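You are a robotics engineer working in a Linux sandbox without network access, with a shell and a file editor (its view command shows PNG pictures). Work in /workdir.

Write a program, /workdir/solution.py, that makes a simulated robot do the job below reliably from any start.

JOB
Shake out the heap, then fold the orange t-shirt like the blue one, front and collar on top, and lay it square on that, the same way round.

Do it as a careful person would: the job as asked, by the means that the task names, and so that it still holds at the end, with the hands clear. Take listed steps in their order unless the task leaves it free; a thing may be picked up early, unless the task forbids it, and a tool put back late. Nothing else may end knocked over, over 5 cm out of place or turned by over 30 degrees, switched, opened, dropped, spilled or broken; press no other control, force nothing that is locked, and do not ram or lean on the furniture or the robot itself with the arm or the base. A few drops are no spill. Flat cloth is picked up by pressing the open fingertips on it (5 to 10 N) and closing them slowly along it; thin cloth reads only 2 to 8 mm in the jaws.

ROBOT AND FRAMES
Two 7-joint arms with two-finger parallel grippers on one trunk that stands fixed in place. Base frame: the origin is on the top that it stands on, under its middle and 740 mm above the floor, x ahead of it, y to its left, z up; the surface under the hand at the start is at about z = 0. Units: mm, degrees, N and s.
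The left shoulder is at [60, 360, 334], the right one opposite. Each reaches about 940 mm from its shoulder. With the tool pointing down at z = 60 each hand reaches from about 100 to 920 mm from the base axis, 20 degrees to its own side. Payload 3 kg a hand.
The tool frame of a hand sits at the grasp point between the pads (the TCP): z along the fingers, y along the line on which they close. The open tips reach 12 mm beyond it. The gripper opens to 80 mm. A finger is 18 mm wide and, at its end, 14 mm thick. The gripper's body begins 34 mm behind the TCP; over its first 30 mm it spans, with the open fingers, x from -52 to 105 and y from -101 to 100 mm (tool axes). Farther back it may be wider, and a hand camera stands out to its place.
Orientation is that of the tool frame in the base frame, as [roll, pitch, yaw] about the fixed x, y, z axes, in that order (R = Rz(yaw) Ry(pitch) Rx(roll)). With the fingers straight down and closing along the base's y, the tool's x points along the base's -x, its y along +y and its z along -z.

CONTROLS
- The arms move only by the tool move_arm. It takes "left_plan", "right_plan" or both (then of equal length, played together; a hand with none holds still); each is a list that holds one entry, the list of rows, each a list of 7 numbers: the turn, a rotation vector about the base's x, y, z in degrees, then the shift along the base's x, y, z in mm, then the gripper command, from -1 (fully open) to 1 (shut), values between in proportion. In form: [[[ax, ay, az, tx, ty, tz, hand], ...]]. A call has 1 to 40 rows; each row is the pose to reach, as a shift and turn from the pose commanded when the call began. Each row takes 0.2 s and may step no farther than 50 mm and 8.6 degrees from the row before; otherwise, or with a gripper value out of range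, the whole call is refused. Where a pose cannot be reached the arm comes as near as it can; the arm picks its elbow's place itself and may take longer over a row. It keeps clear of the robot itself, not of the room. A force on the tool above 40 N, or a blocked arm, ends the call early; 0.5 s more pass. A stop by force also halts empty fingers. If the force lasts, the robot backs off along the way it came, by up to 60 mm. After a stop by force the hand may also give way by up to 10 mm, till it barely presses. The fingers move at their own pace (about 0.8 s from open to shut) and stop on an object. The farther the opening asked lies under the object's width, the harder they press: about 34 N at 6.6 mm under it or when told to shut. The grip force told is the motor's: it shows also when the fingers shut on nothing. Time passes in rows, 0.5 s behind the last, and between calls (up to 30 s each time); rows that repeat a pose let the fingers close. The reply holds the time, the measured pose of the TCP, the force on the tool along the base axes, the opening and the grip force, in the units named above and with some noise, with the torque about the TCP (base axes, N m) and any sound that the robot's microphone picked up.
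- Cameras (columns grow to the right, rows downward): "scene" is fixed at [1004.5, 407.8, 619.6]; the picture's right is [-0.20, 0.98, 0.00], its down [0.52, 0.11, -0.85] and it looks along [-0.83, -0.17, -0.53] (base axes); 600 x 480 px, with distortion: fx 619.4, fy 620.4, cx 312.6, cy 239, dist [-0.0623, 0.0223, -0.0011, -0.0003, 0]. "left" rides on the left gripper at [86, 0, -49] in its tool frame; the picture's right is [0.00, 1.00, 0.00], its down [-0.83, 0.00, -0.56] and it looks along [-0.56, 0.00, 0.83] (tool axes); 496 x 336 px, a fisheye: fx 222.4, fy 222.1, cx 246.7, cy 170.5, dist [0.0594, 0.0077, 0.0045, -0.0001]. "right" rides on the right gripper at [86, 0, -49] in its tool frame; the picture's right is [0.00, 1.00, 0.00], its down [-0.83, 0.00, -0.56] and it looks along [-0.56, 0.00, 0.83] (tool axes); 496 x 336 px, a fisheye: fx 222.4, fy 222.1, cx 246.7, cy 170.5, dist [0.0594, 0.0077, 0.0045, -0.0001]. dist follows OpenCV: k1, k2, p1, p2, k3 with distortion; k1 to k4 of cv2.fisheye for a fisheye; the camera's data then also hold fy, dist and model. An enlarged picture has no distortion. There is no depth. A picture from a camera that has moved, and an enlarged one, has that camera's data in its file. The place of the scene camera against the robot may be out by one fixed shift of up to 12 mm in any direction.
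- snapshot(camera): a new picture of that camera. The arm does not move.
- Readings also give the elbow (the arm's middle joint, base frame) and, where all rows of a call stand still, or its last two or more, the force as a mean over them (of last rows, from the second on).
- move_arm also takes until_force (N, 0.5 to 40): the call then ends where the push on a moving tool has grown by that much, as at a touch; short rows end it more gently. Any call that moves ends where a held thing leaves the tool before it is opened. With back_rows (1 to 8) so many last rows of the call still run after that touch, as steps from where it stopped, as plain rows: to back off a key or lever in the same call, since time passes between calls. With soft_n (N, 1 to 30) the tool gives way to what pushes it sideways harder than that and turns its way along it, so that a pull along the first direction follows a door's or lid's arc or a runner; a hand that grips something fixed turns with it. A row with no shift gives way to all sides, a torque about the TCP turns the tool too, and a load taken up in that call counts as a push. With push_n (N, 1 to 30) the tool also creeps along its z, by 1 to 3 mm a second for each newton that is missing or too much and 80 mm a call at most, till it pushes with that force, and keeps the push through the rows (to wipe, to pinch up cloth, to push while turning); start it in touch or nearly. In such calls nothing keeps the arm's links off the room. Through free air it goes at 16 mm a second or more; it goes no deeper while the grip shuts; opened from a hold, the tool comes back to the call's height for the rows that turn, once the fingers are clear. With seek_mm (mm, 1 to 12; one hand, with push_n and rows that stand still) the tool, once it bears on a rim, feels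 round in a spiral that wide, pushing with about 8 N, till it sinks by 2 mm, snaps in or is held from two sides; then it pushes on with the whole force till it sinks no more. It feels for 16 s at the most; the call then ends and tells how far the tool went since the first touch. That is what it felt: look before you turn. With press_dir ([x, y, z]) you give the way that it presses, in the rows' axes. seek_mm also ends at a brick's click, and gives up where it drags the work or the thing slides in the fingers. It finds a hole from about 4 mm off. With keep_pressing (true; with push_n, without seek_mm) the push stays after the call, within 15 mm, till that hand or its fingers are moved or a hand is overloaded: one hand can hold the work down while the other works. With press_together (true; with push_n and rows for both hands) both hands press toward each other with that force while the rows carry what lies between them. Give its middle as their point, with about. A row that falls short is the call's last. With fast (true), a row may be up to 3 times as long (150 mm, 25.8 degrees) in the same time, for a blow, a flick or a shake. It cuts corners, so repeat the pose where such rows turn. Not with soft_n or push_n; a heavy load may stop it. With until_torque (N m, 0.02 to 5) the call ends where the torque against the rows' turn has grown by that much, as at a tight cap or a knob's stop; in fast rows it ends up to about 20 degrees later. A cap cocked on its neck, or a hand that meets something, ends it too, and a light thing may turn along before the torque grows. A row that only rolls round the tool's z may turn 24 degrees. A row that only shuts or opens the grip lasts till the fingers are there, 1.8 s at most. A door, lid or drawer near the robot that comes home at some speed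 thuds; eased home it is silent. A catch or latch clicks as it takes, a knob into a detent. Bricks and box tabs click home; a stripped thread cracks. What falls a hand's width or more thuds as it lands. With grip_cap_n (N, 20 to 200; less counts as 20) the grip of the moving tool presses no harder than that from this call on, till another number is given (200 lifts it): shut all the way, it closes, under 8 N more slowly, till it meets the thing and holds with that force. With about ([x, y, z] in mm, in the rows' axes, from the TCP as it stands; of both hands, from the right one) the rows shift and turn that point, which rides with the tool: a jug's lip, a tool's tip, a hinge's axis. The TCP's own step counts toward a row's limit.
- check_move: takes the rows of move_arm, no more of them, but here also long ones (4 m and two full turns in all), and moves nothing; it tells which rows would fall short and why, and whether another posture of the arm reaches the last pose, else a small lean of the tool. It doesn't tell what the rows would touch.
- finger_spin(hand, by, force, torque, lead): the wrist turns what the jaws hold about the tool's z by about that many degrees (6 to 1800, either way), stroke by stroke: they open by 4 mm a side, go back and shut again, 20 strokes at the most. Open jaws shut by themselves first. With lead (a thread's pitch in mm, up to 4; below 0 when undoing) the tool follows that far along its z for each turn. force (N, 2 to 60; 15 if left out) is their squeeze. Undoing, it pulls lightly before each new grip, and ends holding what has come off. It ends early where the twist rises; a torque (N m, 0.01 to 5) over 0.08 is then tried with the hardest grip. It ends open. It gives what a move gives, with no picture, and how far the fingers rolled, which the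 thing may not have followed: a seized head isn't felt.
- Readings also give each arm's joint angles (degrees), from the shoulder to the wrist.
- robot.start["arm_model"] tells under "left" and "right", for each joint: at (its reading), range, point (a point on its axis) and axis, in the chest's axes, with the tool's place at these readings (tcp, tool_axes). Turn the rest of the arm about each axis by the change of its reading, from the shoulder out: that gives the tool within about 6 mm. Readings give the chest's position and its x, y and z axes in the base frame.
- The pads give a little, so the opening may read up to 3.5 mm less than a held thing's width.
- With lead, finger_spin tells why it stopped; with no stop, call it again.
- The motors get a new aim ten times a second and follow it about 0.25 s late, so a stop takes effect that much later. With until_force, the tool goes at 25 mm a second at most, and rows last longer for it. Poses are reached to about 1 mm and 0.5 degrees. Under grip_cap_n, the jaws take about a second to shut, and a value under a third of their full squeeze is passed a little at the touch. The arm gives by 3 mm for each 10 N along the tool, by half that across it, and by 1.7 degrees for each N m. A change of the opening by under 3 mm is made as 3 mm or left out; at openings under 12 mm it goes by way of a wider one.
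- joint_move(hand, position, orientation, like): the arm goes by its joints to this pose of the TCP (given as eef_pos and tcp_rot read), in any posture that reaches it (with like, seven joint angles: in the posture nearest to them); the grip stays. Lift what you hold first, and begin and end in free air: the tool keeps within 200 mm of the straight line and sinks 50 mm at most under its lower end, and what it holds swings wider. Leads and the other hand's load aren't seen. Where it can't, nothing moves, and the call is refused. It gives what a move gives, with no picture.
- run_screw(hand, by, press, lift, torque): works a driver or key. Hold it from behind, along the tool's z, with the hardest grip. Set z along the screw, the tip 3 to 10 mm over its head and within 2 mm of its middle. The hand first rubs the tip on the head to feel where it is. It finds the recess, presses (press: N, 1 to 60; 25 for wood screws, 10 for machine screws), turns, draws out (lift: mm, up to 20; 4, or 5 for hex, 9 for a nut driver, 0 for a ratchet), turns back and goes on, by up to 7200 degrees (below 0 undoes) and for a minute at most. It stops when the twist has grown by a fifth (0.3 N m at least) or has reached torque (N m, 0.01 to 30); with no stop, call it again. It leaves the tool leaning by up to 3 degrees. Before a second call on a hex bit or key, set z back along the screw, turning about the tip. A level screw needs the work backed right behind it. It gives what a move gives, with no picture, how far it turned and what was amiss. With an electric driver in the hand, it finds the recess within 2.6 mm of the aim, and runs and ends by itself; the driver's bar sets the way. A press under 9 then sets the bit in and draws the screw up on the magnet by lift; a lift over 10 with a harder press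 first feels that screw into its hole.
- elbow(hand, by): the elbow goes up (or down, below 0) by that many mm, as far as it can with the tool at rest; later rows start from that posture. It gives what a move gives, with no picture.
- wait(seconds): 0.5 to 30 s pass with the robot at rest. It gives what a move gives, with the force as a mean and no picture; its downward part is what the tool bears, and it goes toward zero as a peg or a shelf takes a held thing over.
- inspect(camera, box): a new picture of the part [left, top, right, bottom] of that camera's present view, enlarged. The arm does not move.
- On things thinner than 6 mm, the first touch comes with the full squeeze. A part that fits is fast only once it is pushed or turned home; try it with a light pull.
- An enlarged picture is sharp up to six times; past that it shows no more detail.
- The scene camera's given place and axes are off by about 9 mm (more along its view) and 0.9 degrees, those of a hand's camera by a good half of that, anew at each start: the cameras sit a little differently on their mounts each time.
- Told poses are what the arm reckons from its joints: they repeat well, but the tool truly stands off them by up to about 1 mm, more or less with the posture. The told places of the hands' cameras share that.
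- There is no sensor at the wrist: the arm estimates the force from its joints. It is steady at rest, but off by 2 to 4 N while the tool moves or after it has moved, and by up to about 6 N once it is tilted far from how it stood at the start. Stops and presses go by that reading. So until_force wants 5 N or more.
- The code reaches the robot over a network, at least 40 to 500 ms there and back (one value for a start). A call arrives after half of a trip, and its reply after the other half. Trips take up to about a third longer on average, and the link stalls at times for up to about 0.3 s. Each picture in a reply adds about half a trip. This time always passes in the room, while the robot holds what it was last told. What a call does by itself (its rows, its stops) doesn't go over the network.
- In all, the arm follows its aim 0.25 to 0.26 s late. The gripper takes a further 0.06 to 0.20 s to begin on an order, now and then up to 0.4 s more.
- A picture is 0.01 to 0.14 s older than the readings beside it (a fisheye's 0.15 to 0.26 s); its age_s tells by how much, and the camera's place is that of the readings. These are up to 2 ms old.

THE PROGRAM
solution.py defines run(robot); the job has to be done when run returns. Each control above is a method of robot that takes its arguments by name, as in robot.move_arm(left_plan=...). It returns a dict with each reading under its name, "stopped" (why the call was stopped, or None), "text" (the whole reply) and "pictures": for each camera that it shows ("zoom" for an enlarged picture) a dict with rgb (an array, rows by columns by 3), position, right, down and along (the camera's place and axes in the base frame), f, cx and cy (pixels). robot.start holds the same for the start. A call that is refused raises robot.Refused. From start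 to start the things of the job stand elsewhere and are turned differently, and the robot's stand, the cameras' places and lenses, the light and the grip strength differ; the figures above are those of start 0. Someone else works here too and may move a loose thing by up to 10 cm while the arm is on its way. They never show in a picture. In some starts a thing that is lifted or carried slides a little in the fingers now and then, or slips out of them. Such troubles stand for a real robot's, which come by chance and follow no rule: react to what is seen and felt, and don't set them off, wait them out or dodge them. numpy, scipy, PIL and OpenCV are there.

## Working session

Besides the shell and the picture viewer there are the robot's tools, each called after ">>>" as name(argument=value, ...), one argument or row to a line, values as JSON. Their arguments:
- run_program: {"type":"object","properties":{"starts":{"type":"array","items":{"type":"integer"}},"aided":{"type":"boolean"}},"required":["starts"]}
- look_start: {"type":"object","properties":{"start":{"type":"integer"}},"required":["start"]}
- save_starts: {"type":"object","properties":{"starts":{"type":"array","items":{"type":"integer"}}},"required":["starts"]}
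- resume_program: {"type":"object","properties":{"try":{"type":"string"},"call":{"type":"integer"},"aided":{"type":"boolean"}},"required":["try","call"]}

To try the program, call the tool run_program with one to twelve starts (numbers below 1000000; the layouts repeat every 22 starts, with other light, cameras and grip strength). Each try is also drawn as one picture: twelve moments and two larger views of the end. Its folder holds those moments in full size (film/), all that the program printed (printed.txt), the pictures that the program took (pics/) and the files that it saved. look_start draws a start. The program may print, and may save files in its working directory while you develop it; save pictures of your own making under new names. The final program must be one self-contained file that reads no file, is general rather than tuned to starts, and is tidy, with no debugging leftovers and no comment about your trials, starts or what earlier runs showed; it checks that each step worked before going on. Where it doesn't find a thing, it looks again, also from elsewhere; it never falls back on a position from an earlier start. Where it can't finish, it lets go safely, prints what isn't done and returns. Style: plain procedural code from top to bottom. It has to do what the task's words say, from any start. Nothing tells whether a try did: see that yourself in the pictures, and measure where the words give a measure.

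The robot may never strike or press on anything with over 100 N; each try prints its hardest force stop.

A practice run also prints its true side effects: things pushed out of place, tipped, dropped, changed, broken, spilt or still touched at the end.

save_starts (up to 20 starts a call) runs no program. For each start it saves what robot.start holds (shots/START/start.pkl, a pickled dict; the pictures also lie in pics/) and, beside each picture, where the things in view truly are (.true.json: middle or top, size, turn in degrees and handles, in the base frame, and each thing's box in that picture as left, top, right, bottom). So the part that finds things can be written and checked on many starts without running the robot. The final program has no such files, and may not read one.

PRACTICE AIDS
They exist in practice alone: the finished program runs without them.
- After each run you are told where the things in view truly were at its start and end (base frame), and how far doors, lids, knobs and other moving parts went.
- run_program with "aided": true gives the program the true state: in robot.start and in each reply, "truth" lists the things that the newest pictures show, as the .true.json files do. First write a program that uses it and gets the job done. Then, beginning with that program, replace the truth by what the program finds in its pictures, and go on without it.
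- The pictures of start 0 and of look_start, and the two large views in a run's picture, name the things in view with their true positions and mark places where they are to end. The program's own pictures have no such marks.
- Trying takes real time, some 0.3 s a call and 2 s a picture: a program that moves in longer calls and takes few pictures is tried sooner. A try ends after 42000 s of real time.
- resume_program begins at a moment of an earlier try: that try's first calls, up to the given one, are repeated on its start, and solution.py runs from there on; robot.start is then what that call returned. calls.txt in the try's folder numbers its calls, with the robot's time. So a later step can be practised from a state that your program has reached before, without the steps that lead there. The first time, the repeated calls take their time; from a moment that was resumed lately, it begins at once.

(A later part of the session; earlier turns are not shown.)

```bash
cd /workdir; ls; wc -l dev/parts/*
```

```text
__pycache__
all.py
brief.sh
build.sh
bystep.py
dev
fold.py
fold2.py
fold3.py
hang.py
held.py
last.sh
lib0.py
mockall.sh
pics
pilemove.py
res.py
runs
sheet.py
sheet2.py
shots
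show.sh
show2.sh
solution.py
start0
v1.py
xs.py
  123 dev/parts/1_head.py
  186 dev/parts/2_arms.py
  361 dev/parts/3_sight.py
  168 dev/parts/4_cloth.py
  221 dev/parts/5_spread.py
  207 dev/parts/6_fold.py
 1266 total
```

```bash
cd /workdir; cat dev/parts/1_head.py dev/parts/2_arms*
```

```text
"""Shakes out the orange t-shirt, folds it like the blue one and lays it square on that.

The shirt is passed from tip to tip till it hangs by its sleeves, then laid face down by its hem. Its
sleeves and the hem's corners are folded in, it is lifted by the shoulders and laid onto the pile in an
S, front and collar on top. Every step is chosen from a new picture, so a step that failed is simply done again.

Places on the table are complex numbers, x + iy in mm. A frame is a pair (origin, direction).
A pose of a hand is [x, y, z, yaw, lean x, lean y, opening]: at yaw 0 the fingers close along y with
the camera on the robot's side, and the wrist leans by so many degrees toward x and y.
"""
import cv2
import numpy as np
from scipy.optimize import least_squares
from scipy.spatial import ConvexHull
from scipy.spatial.transform import Rotation

HANDS = ("left", "right")
OTHER = {"left": "right", "right": "left"}
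SIDE = {"left": 1, "right": -1}
SHOULDER = {"left": 60 + 360j, "right": 60 - 360j}
SHOULDER_Z, UPPER_ARM, FOREARM = 334, 327, 393
CAMERA = np.array([86.0, 0, -49])
PARK = {h: np.array([460, 570 * SIDE[h], 340, -50 * SIDE[h], 0, 0, 80.0]) for h in HANDS}
# Balls (x, y, z, radius) that enclose a hand, in its tool frame, and the trunk, in the base frame.
HAND_BALLS = np.array([[0, y, -68, 36] for y in (-70, -35, 0, 35, 70)]
                      + [[0, 0, z, r] for z, r in ((-120, 50), (-165, 52), (-207, 58), (-245, 52))]
                      + [[86, 0, -52, 27], [0, 30, -15, 20], [0, -30, -15, 20]], float)
TRUNK_BALLS = np.array([[0, 0, z, 55 if z < 160 else 25] for z in range(30, 800, 55)], float)
# The lowest points of a shut hand, and the way in which they move as it opens.
UNDERSIDE = np.array([[0, -14, 12], [0, 14, 12], [100, 0, -34]] + [[x, y, -36] for x in (-25, 25) for y in (-90, -45, 45, 90)])
JAWS = np.sign(UNDERSIDE) * [0, 1, 0] * (UNDERSIDE[:, 2:] > 0)
# At this height of the tool its fingertips press on thin cloth but just miss the bare table.
PINCH_Z = 13.4

# Half outlines: the real part runs toward the collar, the imaginary part to the side.
TOP = [-13, -1 + 46j, -27 + 100j, -42 + 140j, -58 + 170j]
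SLEEVE = [-100 + 218j, -170 + 185j, -168 + 146j]
HEM = [0, 143j, -70 + 143j]
FOLDED = [87, 94 + 43j, 64 + 84j, -84 + 77j, -95]
COLLAR = np.array([70 - 50j, 55 - 39j, 44 - 25j, 38, 44 + 25j, 55 + 39j, 70 + 50j])
# How far from the shirt's middle its sides are folded, and how far below its top the shoulders are held.
FOLD_LINE, INSET = 89, 35
# How far the shirt hangs down from one tip, from two tips and from its hem.
TIP_DROP, TIPS_DROP, HEM_DROP = 420, 305, 362
# How far apart the hands hold the hem, and how far they like to draw back with it.
HEM_SPAN, HEM_ROOM = 256, 400
# What it costs, in mm of that way, to lay the chest on the pile, and how much farther it then comes to lie.
PILE_COST, PILE_SLIDE = 70, 22
LAST_Z = 40
GRIP_ANGLES = 90 + np.arange(-120, 121, 15)
ROUNDS = 60

CELL = 2.5
GRID = np.arange(-100, 950, CELL)[:, None] + 1j * np.arange(-850, 850, CELL)

now = {}
scene = {}


# ---------------------------------------------------------------- plane geometry

def unit(v):
    return v / (np.abs(v) + 1e-9)


def heading(degrees):
    return np.exp(1j * np.radians(degrees))


def pair_angle(v):
    """Direction of v in degrees, counted so that 90 (from the right hand to the left) is the middle."""
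    return (np.angle(v, deg=True) + 90) % 360 - 90


def over(x):
    return np.maximum(x, 0)


def place(frame, local):
    return frame[0] + frame[1] * local


def local(frame, p):
    return (p - frame[0]) / frame[1]


def in_space(p, z):
    return np.stack(np.broadcast_arrays(np.real(p), np.imag(p), z), -1)


def flat(xy):
    return xy[..., 0] + 1j * xy[..., 1]


def length(v):
    return np.linalg.norm(v, axis=-1, keepdims=True) + 1e-9


def mirrored(half):
    """The whole outline, from the end of one half round to the end of the other."""
    half = np.array(half, complex)
    return np.r_[half[half.imag > 0][::-1].conj(), half]


def convex_sides(corners):
    sides = ConvexHull(np.c_[corners.real, corners.imag]).equations
    return flat(sides), -sides[:, 2]


def outside(sides, p):
    """How far p lies outside a convex shape (below 0: inside)."""
    return ((np.asarray(p)[..., None] * sides[0].conj()).real - sides[1]).max(-1)


def off_pile(p):
    return outside(convex_sides(place(scene["pile"], mirrored(FOLDED))), p)


def height(p, slope=45):
    """Height of what cloth at p lies on; beside the pile it slopes down to the table."""
    return scene["pile_top"] * np.clip(1 - off_pile(p) / slope, 0, 1)


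# ---------------------------------------------------------------- the arms

def pose(p, z, yaw, lean=0, opening=0):
    return np.stack(np.broadcast_arrays(np.real(p), np.imag(p), z, yaw, np.real(lean), np.imag(lean), opening), -1) * 1.0


def lean_of(poses):
    return flat(poses[..., 4:])


def leaning(lean):
    return Rotation.from_rotvec(in_space(1j * lean, 0).reshape(-1, 3), degrees=True)


def tool_axes(poses):
    """The tool's x, y and z as rows."""
    yaw = heading(poses[..., 3])
    upright = np.stack([in_space(-yaw, 0), in_space(1j * yaw, 0), in_space(0 * yaw, -1)], -2)
    return upright @ leaning(lean_of(poses)).inv().as_matrix().reshape(upright.shape)


def turn_of(poses):
    return Rotation.from_matrix(tool_axes(poses).swapaxes(-1, -2))


def across(v, axis):
    v = v - (v * axis).sum(-1, keepdims=True) * axis
    return v / length(v)


def wrist(h, poses):
    """The wrist's middle and the flange, as seen from the shoulder."""
    slant = heading(abs(lean_of(poses)))
    up = in_space(unit(lean_of(poses)) * slant.imag, slant.real)
    flange = poses[..., :3] + 210 * up - in_space(SHOULDER[h], SHOULDER_Z)
    return flange - 88 * across(flange, up), flange


def elbow(middle):
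    """Where the elbow stands over an arm whose wrist has this middle."""
    reach = length(middle)
    along = (UPPER_ARM**2 + reach**2 - FOREARM**2) / (2 * reach)
    return middle / reach * along + across(np.eye(3)[2], middle / reach) * np.sqrt(over(UPPER_ARM**2 - along**2))


def leaned(h, poses):
    """The poses, leaning just enough to keep the wrist in easy reach and off the trunk, and the elbow off a wall behind.

    Near the table the jaws stay level.
    """
    tried = np.repeat(poses[..., None, :], 28, -2)
    radial, yaw, free = flat(tried) - SHOULDER[h], heading(tried[..., 3]), 1.5 * over(tried[..., 2] - 20)
    near = np.hypot(abs(radial), tried[..., 2] + 210 - SHOULDER_Z) < 620
    lean = lean_of(tried) + np.arange(0, 56, 2) * np.where(near, unit(unit(radial) + 2), -unit(radial))
    lean = np.clip((lean / yaw).real, -12 - free, 24 + free) + 1j * np.clip((lean / yaw).imag, -free, free)
    tried[..., 4], tried[..., 5] = (lean * yaw).real, (lean * yaw).imag
    middle, flange = wrist(h, tried)
    strain = over(228 - length(middle)[..., 0]) + over(length(middle)[..., 0] - 690) + over(265 - abs(flat(flange)))
    strain += over(-(flat(elbow(middle)) / unit(flat(middle))).real - 85) + over(190 - abs(flat(middle) + SHOULDER[h]))
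    return np.take_along_axis(tried, strain.round().argmin(-1)[..., None, None], -2)[..., 0, :]


def arm_balls(h, poses):
    w = wrist(h, poses)[0]
    bend = elbow(w)
    links = [bend + (w - bend) * k for k in np.linspace(0, 1, 6)] + [bend * k for k in (0, 0.35, 0.7)]
    links += [0 * w - [0, 0, down] for down in (90, 180, 270)] + [w + in_space(-60j * SIDE[h] * unit(flat(w)), 0)]
    centres = np.concatenate([poses[..., None, :3] + HAND_BALLS[:, :3] @ tool_axes(poses),
                              np.stack(links, -2) + in_space(SHOULDER[h], SHOULDER_Z)], -2)
    return centres, np.r_[HAND_BALLS[:, 3], 84, 84, 80, 76, 70, 66, [70] * 3, 80, 80, 90, 78]


def clearance(a, b):
    apart = np.linalg.norm(a[0][..., :, None, :] - b[0][..., None, :, :], axis=-1)
    return (apart - a[1][:, None] - b[1]).min((-1, -2))


def shut_hands():
    return [h for h in HANDS if now[h][6] == 0]


def room(poses, others=None):
    """The least margin, in mm, of these poses to the arms' limits, the trunk, the pile and each other.

    Unless others tells where it is, a hand without poses is taken to hold still if shut, else to park.
    """
    others = others or {**PARK, **{h: now[h] for h in shut_hands()}}
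    poses = {h: leaned(h, p) for h, p in poses.items()}
    balls = {h: arm_balls(h, poses.get(h, others[h])) for h in HANDS}
    margins = [clearance(balls["left"], balls["right"])]
    for h, p in poses.items():
        middle, flange = wrist(h, p)
        reach = length(middle)[..., 0]
        twist = SIDE[h] * (np.angle(flat(flange), deg=True) - p[..., 3]) - 45
        margins += [2 * (reach - 214), 2 * (706 - reach), 3 * (155 - abs(twist)), abs(flat(middle) + SHOULDER[h]) - 170,
                    clearance((balls[h][0], np.minimum(balls[h][1], 62)), (TRUNK_BALLS[:, :3], TRUNK_BALLS[:, 3])) - 8]
        if "pile" in scene:
            low = p[..., None, :3] + (UNDERSIDE + JAWS * p[..., None, 6:] / 2) @ tool_axes(p)
            margins.append(8 * (low[..., 2] - height(flat(low), 18) + 2).min(-1))
    return np.min(np.broadcast_arrays(*margins), 0)


def take_bearings(hands):
    """Takes the measured poses as those from which the next rows are counted."""
    for h in hands:
        side, _, fingers = Rotation.from_euler("xyz", now["reply"][h + "_tcp_rot"], degrees=True).as_matrix().T
        lean = -unit(flat(fingers)) * np.degrees(np.arctan2(abs(flat(fingers)), -fingers[2]))
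        middle = -90 * SIDE[h]
        yaw = middle + np.angle(-flat(leaning(-lean).apply(side)[0]) / heading(middle), deg=True)
        opening = min(now["reply"][h + "_opening"], 80)
        now[h] = np.r_[now["reply"][h + "_eef_pos"], yaw, lean.real, lean.imag, opening * (opening > 20)]


def rows_through(ways, speed):
    """Rows from the present poses through the waypoints, in steps of at most speed mm."""
    stops = {h: np.vstack([now[h], leaned(h, np.array(way, ndmin=2))]) for h, way in ways.items()}
    legs = np.array([np.diff(s, axis=0) for s in stops.values()])
    need = np.maximum(length(legs[..., :3]) / speed, length(legs[..., 3:6]) / (speed / 6))
    counts = np.ceil(need.max(0)[:, 0]).astype(int)
    rows = {}
    for h, s in stops.items():
        rows[h] = np.vstack([np.linspace(a, b, n + 1)[1:] for a, b, n in zip(s, s[1:], counts)])
        rows[h][:, 6] = np.repeat(s[1:, 6], counts)
    return rows


def go(ways, speed=45, may_stop=False, anyway=False, **options):
    """Moves the hands through their waypoints; raises RuntimeError where that does not come off."""
    rows = rows_through(rows_through(ways, speed), speed * 1.08)
    if not anyway and room(rows, now).min() < min(-8, room({h: now[h] for h in rows}, now) - 2):
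        raise RuntimeError("no room for the move")
    for first in range(0, len(next(iter(rows.values()))), 40):
        plans = {}
        for h in rows:
            part = rows[h][first:first + 40]
            turns = (turn_of(part) * turn_of(now[h]).inv()).as_rotvec(degrees=True)
            plans[h + "_plan"] = [np.c_[turns, part[:, :3] - now[h][:3], 1 - part[:, 6] / 40].tolist()]
        now["reply"] = reply = now["robot"].move_arm(**plans, **options, fast=speed > 45)
        now.update({h: rows[h][:first + 40][-1] for h in rows})
        if reply["stopped"] or any(length(now[h][:3] - reply[h + "_eef_pos"]) > 12 for h in rows):
            take_bearings(rows)
            if not may_stop:
                raise RuntimeError(reply["stopped"] or "a hand fell short")


def arc(h, start, goal):
    """Waypoints that lead round the arm's own shoulder, well above the table."""
    way = np.linspace(start, goal, 4 + int(length((goal - start)[:4])[0] / 60))
    ends = flat(way[[0, -1]]) - SHOULDER[h]
    p = SHOULDER[h] + np.linspace(*abs(ends), len(way)) * np.exp(1j * np.linspace(*np.angle(ends), len(way)))
    return np.vstack([pose(p, np.maximum(way[:, 2], 150), way[:, 3], lean_of(way), goal[6])[1:-1], goal])


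def swing(h, goal):
    """Takes an empty hand to this pose by its joints, with the elbow straight above the arm."""
    w, flange = wrist(h, goal)
    reach, bearing = length(w)[0], np.angle(flat(flange), deg=True)
    raised = np.degrees(np.arcsin(w[2] / reach) + np.arccos((UPPER_ARM**2 + reach**2 - FOREARM**2) / (2 * UPPER_ARM * reach)))
    bend = 206.7 - np.degrees(np.arccos((UPPER_ARM**2 + FOREARM**2 - reach**2) / (2 * UPPER_ARM * FOREARM)))
    joints = np.array([-SIDE[h] * bearing, 75.4 - raised, 0, bend, 0, 104.6 + raised - bend, SIDE[h] * (goal[3] - bearing)])
    try:
        now["reply"] = now["robot"].joint_move(hand=h, position=goal[:3].tolist(), like=joints.tolist(),
                                               orientation=turn_of(goal).as_euler("xyz", degrees=True).tolist())
    except now["robot"].Refused:
        return go({h: arc(h, now[h], goal)}, 100)
    take_bearings([h])
    if length(now[h][:3] - goal[:3]) > 12:
        raise RuntimeError(now["reply"]["stopped"] or "a hand fell short")


def travel(goals):
    """Takes the empty hands to these poses, in an order that keeps them apart. An empty hand with none parks."""
    def merit(order):
        places, least = dict(now), 25
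        for h, goal in order:
            least = min(least, room({h: arc(h, places[h], goal)}, places).min())
            places[h] = goal
        return least - 3 * len(order)

    moves = [(h, leaned(h, goals.get(h, PARK[h]))) for h in HANDS if h not in shut_hands()]
    moves = sorted(((h, goal) for h, goal in moves if length((goal - now[h])[:6]) > 8), key=lambda m: m[0] in goals)
    orders = [moves, moves[::-1]]
    orders += [[(h, PARK[h]) for h, _ in order[-count:]] + order for order in orders for count in (1, 2)]
    for h, goal in max(orders, key=merit):
        swing(h, goal)
```

```bash
cd /workdir; cat dev/parts/3_sight*
```

```text
# ---------------------------------------------------------------- seeing

def camera_axes(picture):
    return np.array([picture["right"], picture["down"], picture["along"]], float).T


def corrected(picture):
    """The picture with its camera's place and axes put right."""
    error, axes = scene["camera_error"][HANDS.index(picture["hand"])], camera_axes(picture)
    right, down, along = (axes @ Rotation.from_rotvec(error[3:], degrees=True).as_matrix()).T
    return {**picture, "position": picture["position"] + axes @ error[:3], "right": right, "down": down, "along": along}


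def from_above(picture, z, grid=GRID):
    """The logarithm of a hand camera's colours at the grid's places; nan where it does not see them."""
    x, y, depth = np.moveaxis((in_space(grid, z) - picture["position"]) @ camera_axes(picture), -1, 0)
    angle = np.arctan2(np.hypot(x, y), depth)
    spread = angle * np.polyval([*picture["dist"][3::-1], 1], angle**2) / (np.hypot(x, y) + 1e-9)
    u, v = picture["cx"] + picture["f"] * x * spread, picture["cy"] + picture["fy"] * y * spread
    rgb = cv2.GaussianBlur(picture["rgb"].astype("f4"), (0, 0), 0.6)
    colours = np.log(cv2.remap(rgb, u.astype("f4"), v.astype("f4"), cv2.INTER_LINEAR) + 4)
    clear_of_fingers = v < picture["cy"] + 58 + picture["shut"] * np.clip(1.3 * (abs(u - picture["cx"]) - 45), 0, 55)
    colours[~(clear_of_fingers & (v > 1) & (u > 1) & (u < rgb.shape[1] - 2) & (angle < 1.02))] = np.nan
    return colours


def warmth(colours):
    return colours[..., 0] - colours[..., 2]


def redness(colours):
    return colours[..., 0] - 1.5 * colours[..., 1] + 0.5 * colours[..., 2]


def pale(colours):
    warm = cv2.GaussianBlur(warmth(colours), (0, 0), 0.7)
    return cleaned((warm < 0.55) & (warm > -0.05) & ~grown(warm < -0.2, 8), 4)


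def disc(mm):
    return cv2.getStructuringElement(cv2.MORPH_ELLIPSE, (2 * round(mm / CELL) + 1,) * 2)


def grown(mask, mm):
    return cv2.dilate(mask.astype("u1"), disc(mm)) > 0


def cleaned(mask, mm):
    return cv2.morphologyEx(mask.astype("u1"), cv2.MORPH_OPEN, disc(mm)) > 0


def value_at(image, p):
    cell = (np.asarray(p) - GRID[0, 0]) / CELL
    return image[np.clip(np.rint(cell.real).astype(int), 0, GRID.shape[0] - 1),
                 np.clip(np.rint(cell.imag).astype(int), 0, GRID.shape[1] - 1)]


def area(mask):
    return mask.sum() * CELL**2


def blobs(mask):
    """The mask's separate parts with their holes filled, the largest first."""
    contours = cv2.findContours(mask.astype("u1"), cv2.RETR_EXTERNAL, cv2.CHAIN_APPROX_NONE)[0]
    return [cv2.drawContours(np.zeros(mask.shape, "u1"), [c], 0, 1, -1) > 0
            for c in sorted(contours, key=cv2.contourArea, reverse=True)[:4]]


def even_outline(corners, smooth=1):
    """Points about 6 mm apart along a closed polygon, with their outward normals."""
    corners = np.r_[corners, corners[0]]
    way = np.r_[0, np.cumsum(abs(np.diff(corners)))]
    points = np.interp(np.linspace(0, way[-1], max(int(way[-1] / 6), 8), endpoint=False), way, corners)
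    normals = unit(np.roll(points, -smooth) - np.roll(points, smooth)) / 1j
    return points, normals * np.sign((points.conj() * normals).real.sum())


def outline(mask):
    contour = max(cv2.findContours(mask.astype("u1"), cv2.RETR_EXTERNAL, cv2.CHAIN_APPROX_NONE)[0], key=len)
    points, normals = even_outline(GRID[contour[:, 0, 1], contour[:, 0, 0]], 2)
    return points + normals * CELL / 2, normals


def pattern(half):
    """The points and normals of a symmetric piece of outline that is open at its near end."""
    corners = mirrored(half)
    points, normals = even_outline(corners)
    return part_of((points, normals), (abs(points.real - corners[-1].real) > 1) | (abs(points.imag) > corners[-1].imag))


def part_of(edge, chosen):
    return edge[0][chosen], edge[1][chosen]


def misfit(edge, model, frame):
    """Distances between seen points (rows) and model points (columns); large where they face apart."""
    facing = (edge[1][:, None] / (model[1] * frame[1])).real
    return abs(edge[0][:, None] - place(frame, model[0])) + 100 * over(0.85 - facing)


def refine(edge, model, frame):
    """Slides and turns the frame till the model lies on the nearest parts of the seen edge."""
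    origin, direction = frame
    for reach in (16, 12, 9, 7, 5, 5):
        distances = misfit(edge, model, (origin, direction))
        nearest, weight = distances.argmin(1), np.exp(-(distances.min(1) / reach) ** 2 / 4)
        points, normals = place((origin, direction), model[0][nearest]), model[1][nearest] * direction
        pivot = np.average(points, weights=weight + 1e-9)
        slopes = np.c_[normals.real, normals.imag, (1j * (points - pivot) / normals).real / 100] * weight[:, None]
        gaps = ((edge[0] - points) / normals).real * weight
        x, y, turn = np.linalg.solve(slopes.T @ slopes + 0.3 * np.eye(3), slopes.T @ gaps)
        origin = pivot + x + 1j * y + (origin - pivot) * np.exp(1j * turn / 100)
        direction = direction * np.exp(1j * turn / 100)
    return origin, direction


def fits(edge, model, directions, count):
    """Frames in which the model lies on much of the seen edge, found by voting."""
    found, middle = [], edge[0].mean()
    for direction in directions:
        i, j = np.nonzero((edge[1][:, None] / (model[1] * direction)).real > 0.96)
        cells = (edge[0][i] - model[0][j] * direction - middle) / 6 + 100 + 100j
        votes = np.histogram2d(cells.real, cells.imag, 200, [[0, 200]] * 2)[0]
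        votes = cv2.GaussianBlur(votes, (0, 0), 1)
        x, y = np.unravel_index(votes.argmax(), votes.shape)
        found.append((votes.max(), middle + 6 * (x - 99.5 + 1j * (y - 99.5)), direction))
    peaks = []
    for _, origin, direction in sorted(found, key=lambda f: -f[0]):
        if all(abs(origin - o) + 200 * abs(direction - d) > 60 for o, d in peaks):
            peaks.append((origin, direction))
    return [refine(edge, model, frame) for frame in peaks[:count]]


def matched(edge, model, frame, tolerance=8):
    """For each model point, how well (0 to 1) the seen edge runs through it."""
    return np.exp(-(over(misfit(edge, model, frame).min(0) - 3) / tolerance) ** 2)


def grain_matches(pictures):
    """Pairs of rays (two picture numbers, two directions in their cameras) that meet the same wood grain."""
    grains = []
    for picture in pictures:
        colours = from_above(picture, 0)
        wood = (warmth(colours) > 0.35) & (redness(colours) < 0.27)
        grey = np.nan_to_num(colours.mean(-1), nan=4)
        grain = cv2.GaussianBlur(grey, (0, 0), 0.5) - cv2.GaussianBlur(grey, (0, 0), 4)
        grain /= np.sqrt(cv2.GaussianBlur(grain**2, (0, 0), 8) + 1e-4)
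        wood &= (abs(GRID.real - 380) < 430) & (abs(GRID.imag) < 680)
        grains.append((np.clip(128 + 45 * grain, 0, 255).astype("u1"), ~grown(~wood, 28)))
    pairs = []
    for i, j in zip(*np.triu_indices(len(pictures), 1)):
        both = (grains[i][1] & grains[j][1]).astype("u1")
        spots = cv2.goodFeaturesToTrack(grains[i][0], 150, 0.01, 12, mask=both, blockSize=15)
        for u, v in [] if spots is None else spots[:, 0].astype(int):
            window, patch = grains[j][0][v - 21:v + 22, u - 21:u + 22], grains[i][0][v - 13:v + 14, u - 13:u + 14]
            score = cv2.matchTemplate(window, patch, cv2.TM_CCOEFF_NORMED)
            a, b = np.unravel_index(score.argmax(), score.shape)
            if score[a, b] < 0.55 or min(a, b) < 1 or max(a, b) > 15:
                continue
            peak = score[a - 1:a + 2, b - 1:b + 2]
            da, db = np.gradient(peak)
            mixed = (da[1, 2] - da[1, 0]) / 2
            bend = [[np.diff(peak[:, 1], 2)[0], mixed], [mixed, np.diff(peak[1], 2)[0]]]
            if np.linalg.eigvalsh(bend).max() < -0.015:
                shift = CELL * flat([a - 8, b - 8] - np.linalg.solve(bend, [da[1, 1], db[1, 1]]))
                rays = [(in_space(p, 0) - pictures[k]["position"]) @ camera_axes(pictures[k])
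                        for k, p in ((i, GRID[v, u]), (j, GRID[v, u] + shift))]
                pairs.append([i, j, *rays[0], *rays[1]])
    return np.array(pairs).reshape(-1, 8)


def calibrate(pictures):
    """Finds how the hand cameras sit on their mounts, so that all pictures agree on the table's grain."""
    def disagreement(error, pairs, scale):
        scene["camera_error"] = error.reshape(2, 6)
        views = [corrected(p) for p in pictures]
        places, axes = np.array([v["position"] for v in views]), np.array([camera_axes(v) for v in views])
        hits = []
        for k, ray in ((pairs[:, 0].astype(int), pairs[:, 2:5]), (pairs[:, 1].astype(int), pairs[:, 5:])):
            ray = np.einsum("nij,nj->ni", axes[k], ray)
            hits.append(places[k, :2] - ray[:, :2] * places[k, 2:] / ray[:, 2:])
        return np.r_[(hits[0] - hits[1]).ravel() / scale, error / np.tile([4, 4, 6, 0.5, 0.5, 0.5], 2)]

    scene["camera_error"] = np.zeros((2, 6))
    for scale in (3, 1):
        pairs = grain_matches([corrected(p) for p in pictures])
        best = least_squares(disagreement, scene["camera_error"].ravel(), loss="cauchy", args=(pairs, scale))
        scene["camera_error"] = best.x.reshape(2, 6)


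def median_seen(views):
    """The median over the views that see a place; 0 where none does."""
    views = np.sort(views, 0)
    count = np.isfinite(views).sum(0, keepdims=True)
    middle = [np.take_along_axis(views, k, 0)[0] for k in (over(count - 1) // 2, count // 2)]
    return np.nan_to_num(np.mean(middle, 0))


def find_pile(pictures):
    """Finds the blue shirt, its height from the pictures' parallax and its collar from outline and seam."""
    model, guess = even_outline(mirrored(FOLDED)), 30
    views = [from_above(p, guess) for p in pictures]
    best = (0.6, None)
    for blob in blobs(cleaned(median_seen([warmth(v) for v in views]) < -0.1, 10)):
        edge = outline(blob)
        for frame in fits(edge, model, heading(np.arange(0, 360, 5)), 1):
            best = max(best, (matched(edge, model, frame).mean(), blob), key=lambda b: b[0])
    if best[1] is None:
        return False
    near = grown(best[1], 25)
    whole = [k for k, v in enumerate(views) if np.isfinite(v[near]).all()
             and 0.85 < area(near & (warmth(v) < -0.1)) / area(best[1]) < 1.2]
    if not whole:
        return False
    slopes, places = [[0, 0, 0.05]], [0.05 * guess]
    for k in whole:
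        middle, eye = GRID[near & (warmth(views[k]) < -0.1)].mean(), np.array(pictures[k]["position"])
        lean = (flat(eye) - middle) / (eye[2] - guess)
        slopes += [[1, 0, -lean.real], [0, 1, -lean.imag]]
        places += [(middle - lean * guess).real, (middle - lean * guess).imag]
    x, y, z = np.linalg.lstsq(slopes, places, rcond=None)[0]
    scene["pile_top"] = z + 13
    colours = median_seen([from_above(pictures[k], z + 8) for k in whole])
    edge = outline(blobs(cleaned(near & (warmth(colours) < -0.1), 10))[0])
    grey = cv2.GaussianBlur(colours.mean(-1), (0, 0), 1)

    def likeness(frame):
        seam = value_at(grey, place(frame, COLLAR - 14)) - value_at(grey, place(frame, COLLAR))
        return matched(edge, model, frame, 4).mean() + 3 * np.median(seam)

    first = fits(edge, model, heading(np.arange(0, 360, 5)), 1)[0]
    scene["pile"] = max((refine(edge, model, (x + 1j * y, first[1] * 1j**k)) for k in range(4)), key=likeness)
    return True


def find_table(pictures):
    """Finds the table's four edges. One that does not show clearly is put just beyond what stands on it."""
    slopes = []
    for colours in (from_above(p, 0) for p in pictures):
        tints = cv2.GaussianBlur(np.dstack([warmth(colours), 2 * redness(colours), colours.mean(-1) / 2]), (0, 0), 1.3)
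        slopes.append(np.gradient(tints, CELL, axis=(0, 1)))
    slope = flat(np.moveaxis(median_seen(slopes), 0, -1))
    strength = length(abs(slope))[..., 0]
    steep = strength > 0.002
    weight = np.minimum(strength[steep] / 0.006, 1) * CELL**2 / 12
    slope, points = slope[steep] / strength[steep][:, None], GRID[steep]
    standing = np.r_[list(SHOULDER.values()), place(scene["pile"], mirrored(FOLDED))]

    def edge_toward(normal):
        nearest = (standing / normal).real.max()
        beyond = (points / normal).real - nearest
        square_on = ((slope / normal).real ** 2).sum(1) ** 2
        lengths = np.bincount((beyond[beyond > 0] / 4).astype(int), (weight * square_on)[beyond > 0], 400)
        lengths = np.convolve(lengths, np.ones(3), "same") - np.convolve(lengths, np.ones(21) / 7, "same")
        return lengths.max(), nearest + (4 * lengths.argmax() + 2 if lengths.max() > 280 else 45)

    def sides(angle):
        return np.array([edge_toward(heading(angle) * 1j**k) for k in range(4)])

    angle = max(np.arange(0, 90, 1.5), key=lambda a: sides(a)[:, 0].sum())
    angle = max(angle + np.arange(-1, 1.1, 0.5), key=lambda a: sides(a)[:, 0].sum())
    scene["table"] = heading(angle) * 1j ** np.arange(4), sides(angle)[:, 1]


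def follow_pile(pictures):
    """Keeps the pile's place up to date from as much of its edge as shows."""
    points, normals = [], []
    for picture in pictures:
        colours = from_above(picture, scene["pile_top"] - 5)
        blue = cleaned((warmth(colours) < -0.1) & (abs(GRID - scene["pile"][0]) < 260), 5)
        blue &= outside(scene["table"], GRID) < 20
        for blob in blobs(blue):
            p, n = outline(blob)
            beside = value_at(colours, p + 9 * n)
            free = (redness(beside) < scene["wood"] + 0.1) & (warmth(beside) > 0.5) & (area(blob) > 1500)
            points, normals = np.r_[points, p[free]], np.r_[normals, n[free]]
    if len(points) > 40:
        edge, model = (points, normals), even_outline(mirrored(FOLDED))
        frames = fits(edge, model, scene["pile"][1] * heading(np.arange(-40, 41, 5)), 1)
        frames.append(refine(edge, model, scene["pile"]))
        shares = [matched(edge, model, frame, 4).mean() for frame in frames]
        if max(shares) > 0.45:
            scene["pile"] = frames[int(shares[1] > shares[0] - 0.1)]


def find_shirt(colours):
    """What a view from above shows of the orange shirt, or None."""
    on_table = (outside(scene["table"], GRID) < -3) & (abs(GRID) > 70)
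    for h in HANDS:
        on_table &= abs(GRID - SHOULDER[h]) > 105
    red, warm = (cv2.GaussianBlur(tint(colours), (0, 0), 0.7) for tint in (redness, warmth))
    wood = on_table & (warm > 0.5) & (red < 0.27)
    if area(wood) < 5000:
        return None
    scene["wood"] = np.median(red[wood])
    orange = cleaned(on_table & (red > scene["wood"] + 0.125) & (warm > red + 0.33), 2.5)
    parts = blobs(orange)
    if not parts or area(parts[0]) < 4000:
        return None
    near = grown(parts[0], 40)
    daisy = pale(colours) & near & (outside(convex_sides(GRID[orange & near]), GRID) < 0)
    mask = blobs(orange | grown(daisy, 4))[0]
    return {"mask": mask, "edge": outline(mask), "print": GRID[daisy & mask], "middle": GRID[mask].mean(),
            "whole": np.isfinite(red[grown(mask, 10)]).all()}


def eye(p, z, yaw, tilt=22):
    """The pose that puts a hand's camera at this place, looking nearly straight down."""
    poses = pose(p, z, yaw, tilt * heading(yaw), 80)
    poses[..., :3] -= CAMERA @ tool_axes(poses)
    return poses


def snap(hands):
    now["robot"].wait(seconds=0.5)
    return [{**now["robot"].snapshot(camera=h)["pictures"][h], "hand": h, "shut": h in shut_hands()} for h in hands]


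def survey(turn=0):
    """Looks over the whole table from six places; gives the middle of the orange shirt, or None."""
    pictures = []
    for p, z, yaw, tilt in ((400 + 200j, 620, 0, 22), (430 + 400j, 500, -80, 22), (520 + 230j, 520, -165, 30)):
        travel({h: eye(p.real + 1j * SIDE[h] * (p.imag + 2 * turn), z, SIDE[h] * (yaw + turn), tilt) for h in HANDS})
        pictures += snap(HANDS)
    calibrate(pictures)
    pictures = [corrected(p) for p in pictures]
    if not find_pile(pictures):
        return None
    find_table(pictures)
    shirt = find_shirt(median_seen([from_above(p, 4) for p in pictures]))
    return shirt and shirt["middle"]


def glance(p, z=520):
    """Looks down on p with an empty hand; gives what shows of the shirt, or None."""
    choices = []
    for h in HANDS:
        if h not in shut_hands():
            poses = eye(p, z, -90 * SIDE[h] + np.arange(-120, 121, 15))
            effort = abs(poses[:, 3] - now[h][3]) + abs(p - SHOULDER[h]) - 30 * np.minimum(room({h: poses}), 25)
            effort += 40 * abs(lean_of(leaned(h, poses)) - lean_of(poses))
            choices.append((effort.min(), h, poses[effort.argmin()]))
    _, h, goal = min(choices, key=lambda c: c[0])
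    travel({h: goal})
    picture = corrected(snap([h])[0])
    follow_pile([picture])
    shirt = find_shirt(from_above(picture, height(p) + 18 if scene["lay"][0] == "folded" else height(GRID) + 4))
    if shirt:
        scene["shirt"] = shirt["middle"]
    return shirt


def look():
    """Looks at the shirt where it is thought to lie, and again till all of it is in view."""
    for z in (540, 580, 620):
        shirt = glance(scene["shirt"], z)
        if shirt and shirt["whole"]:
            break
    return shirt
```

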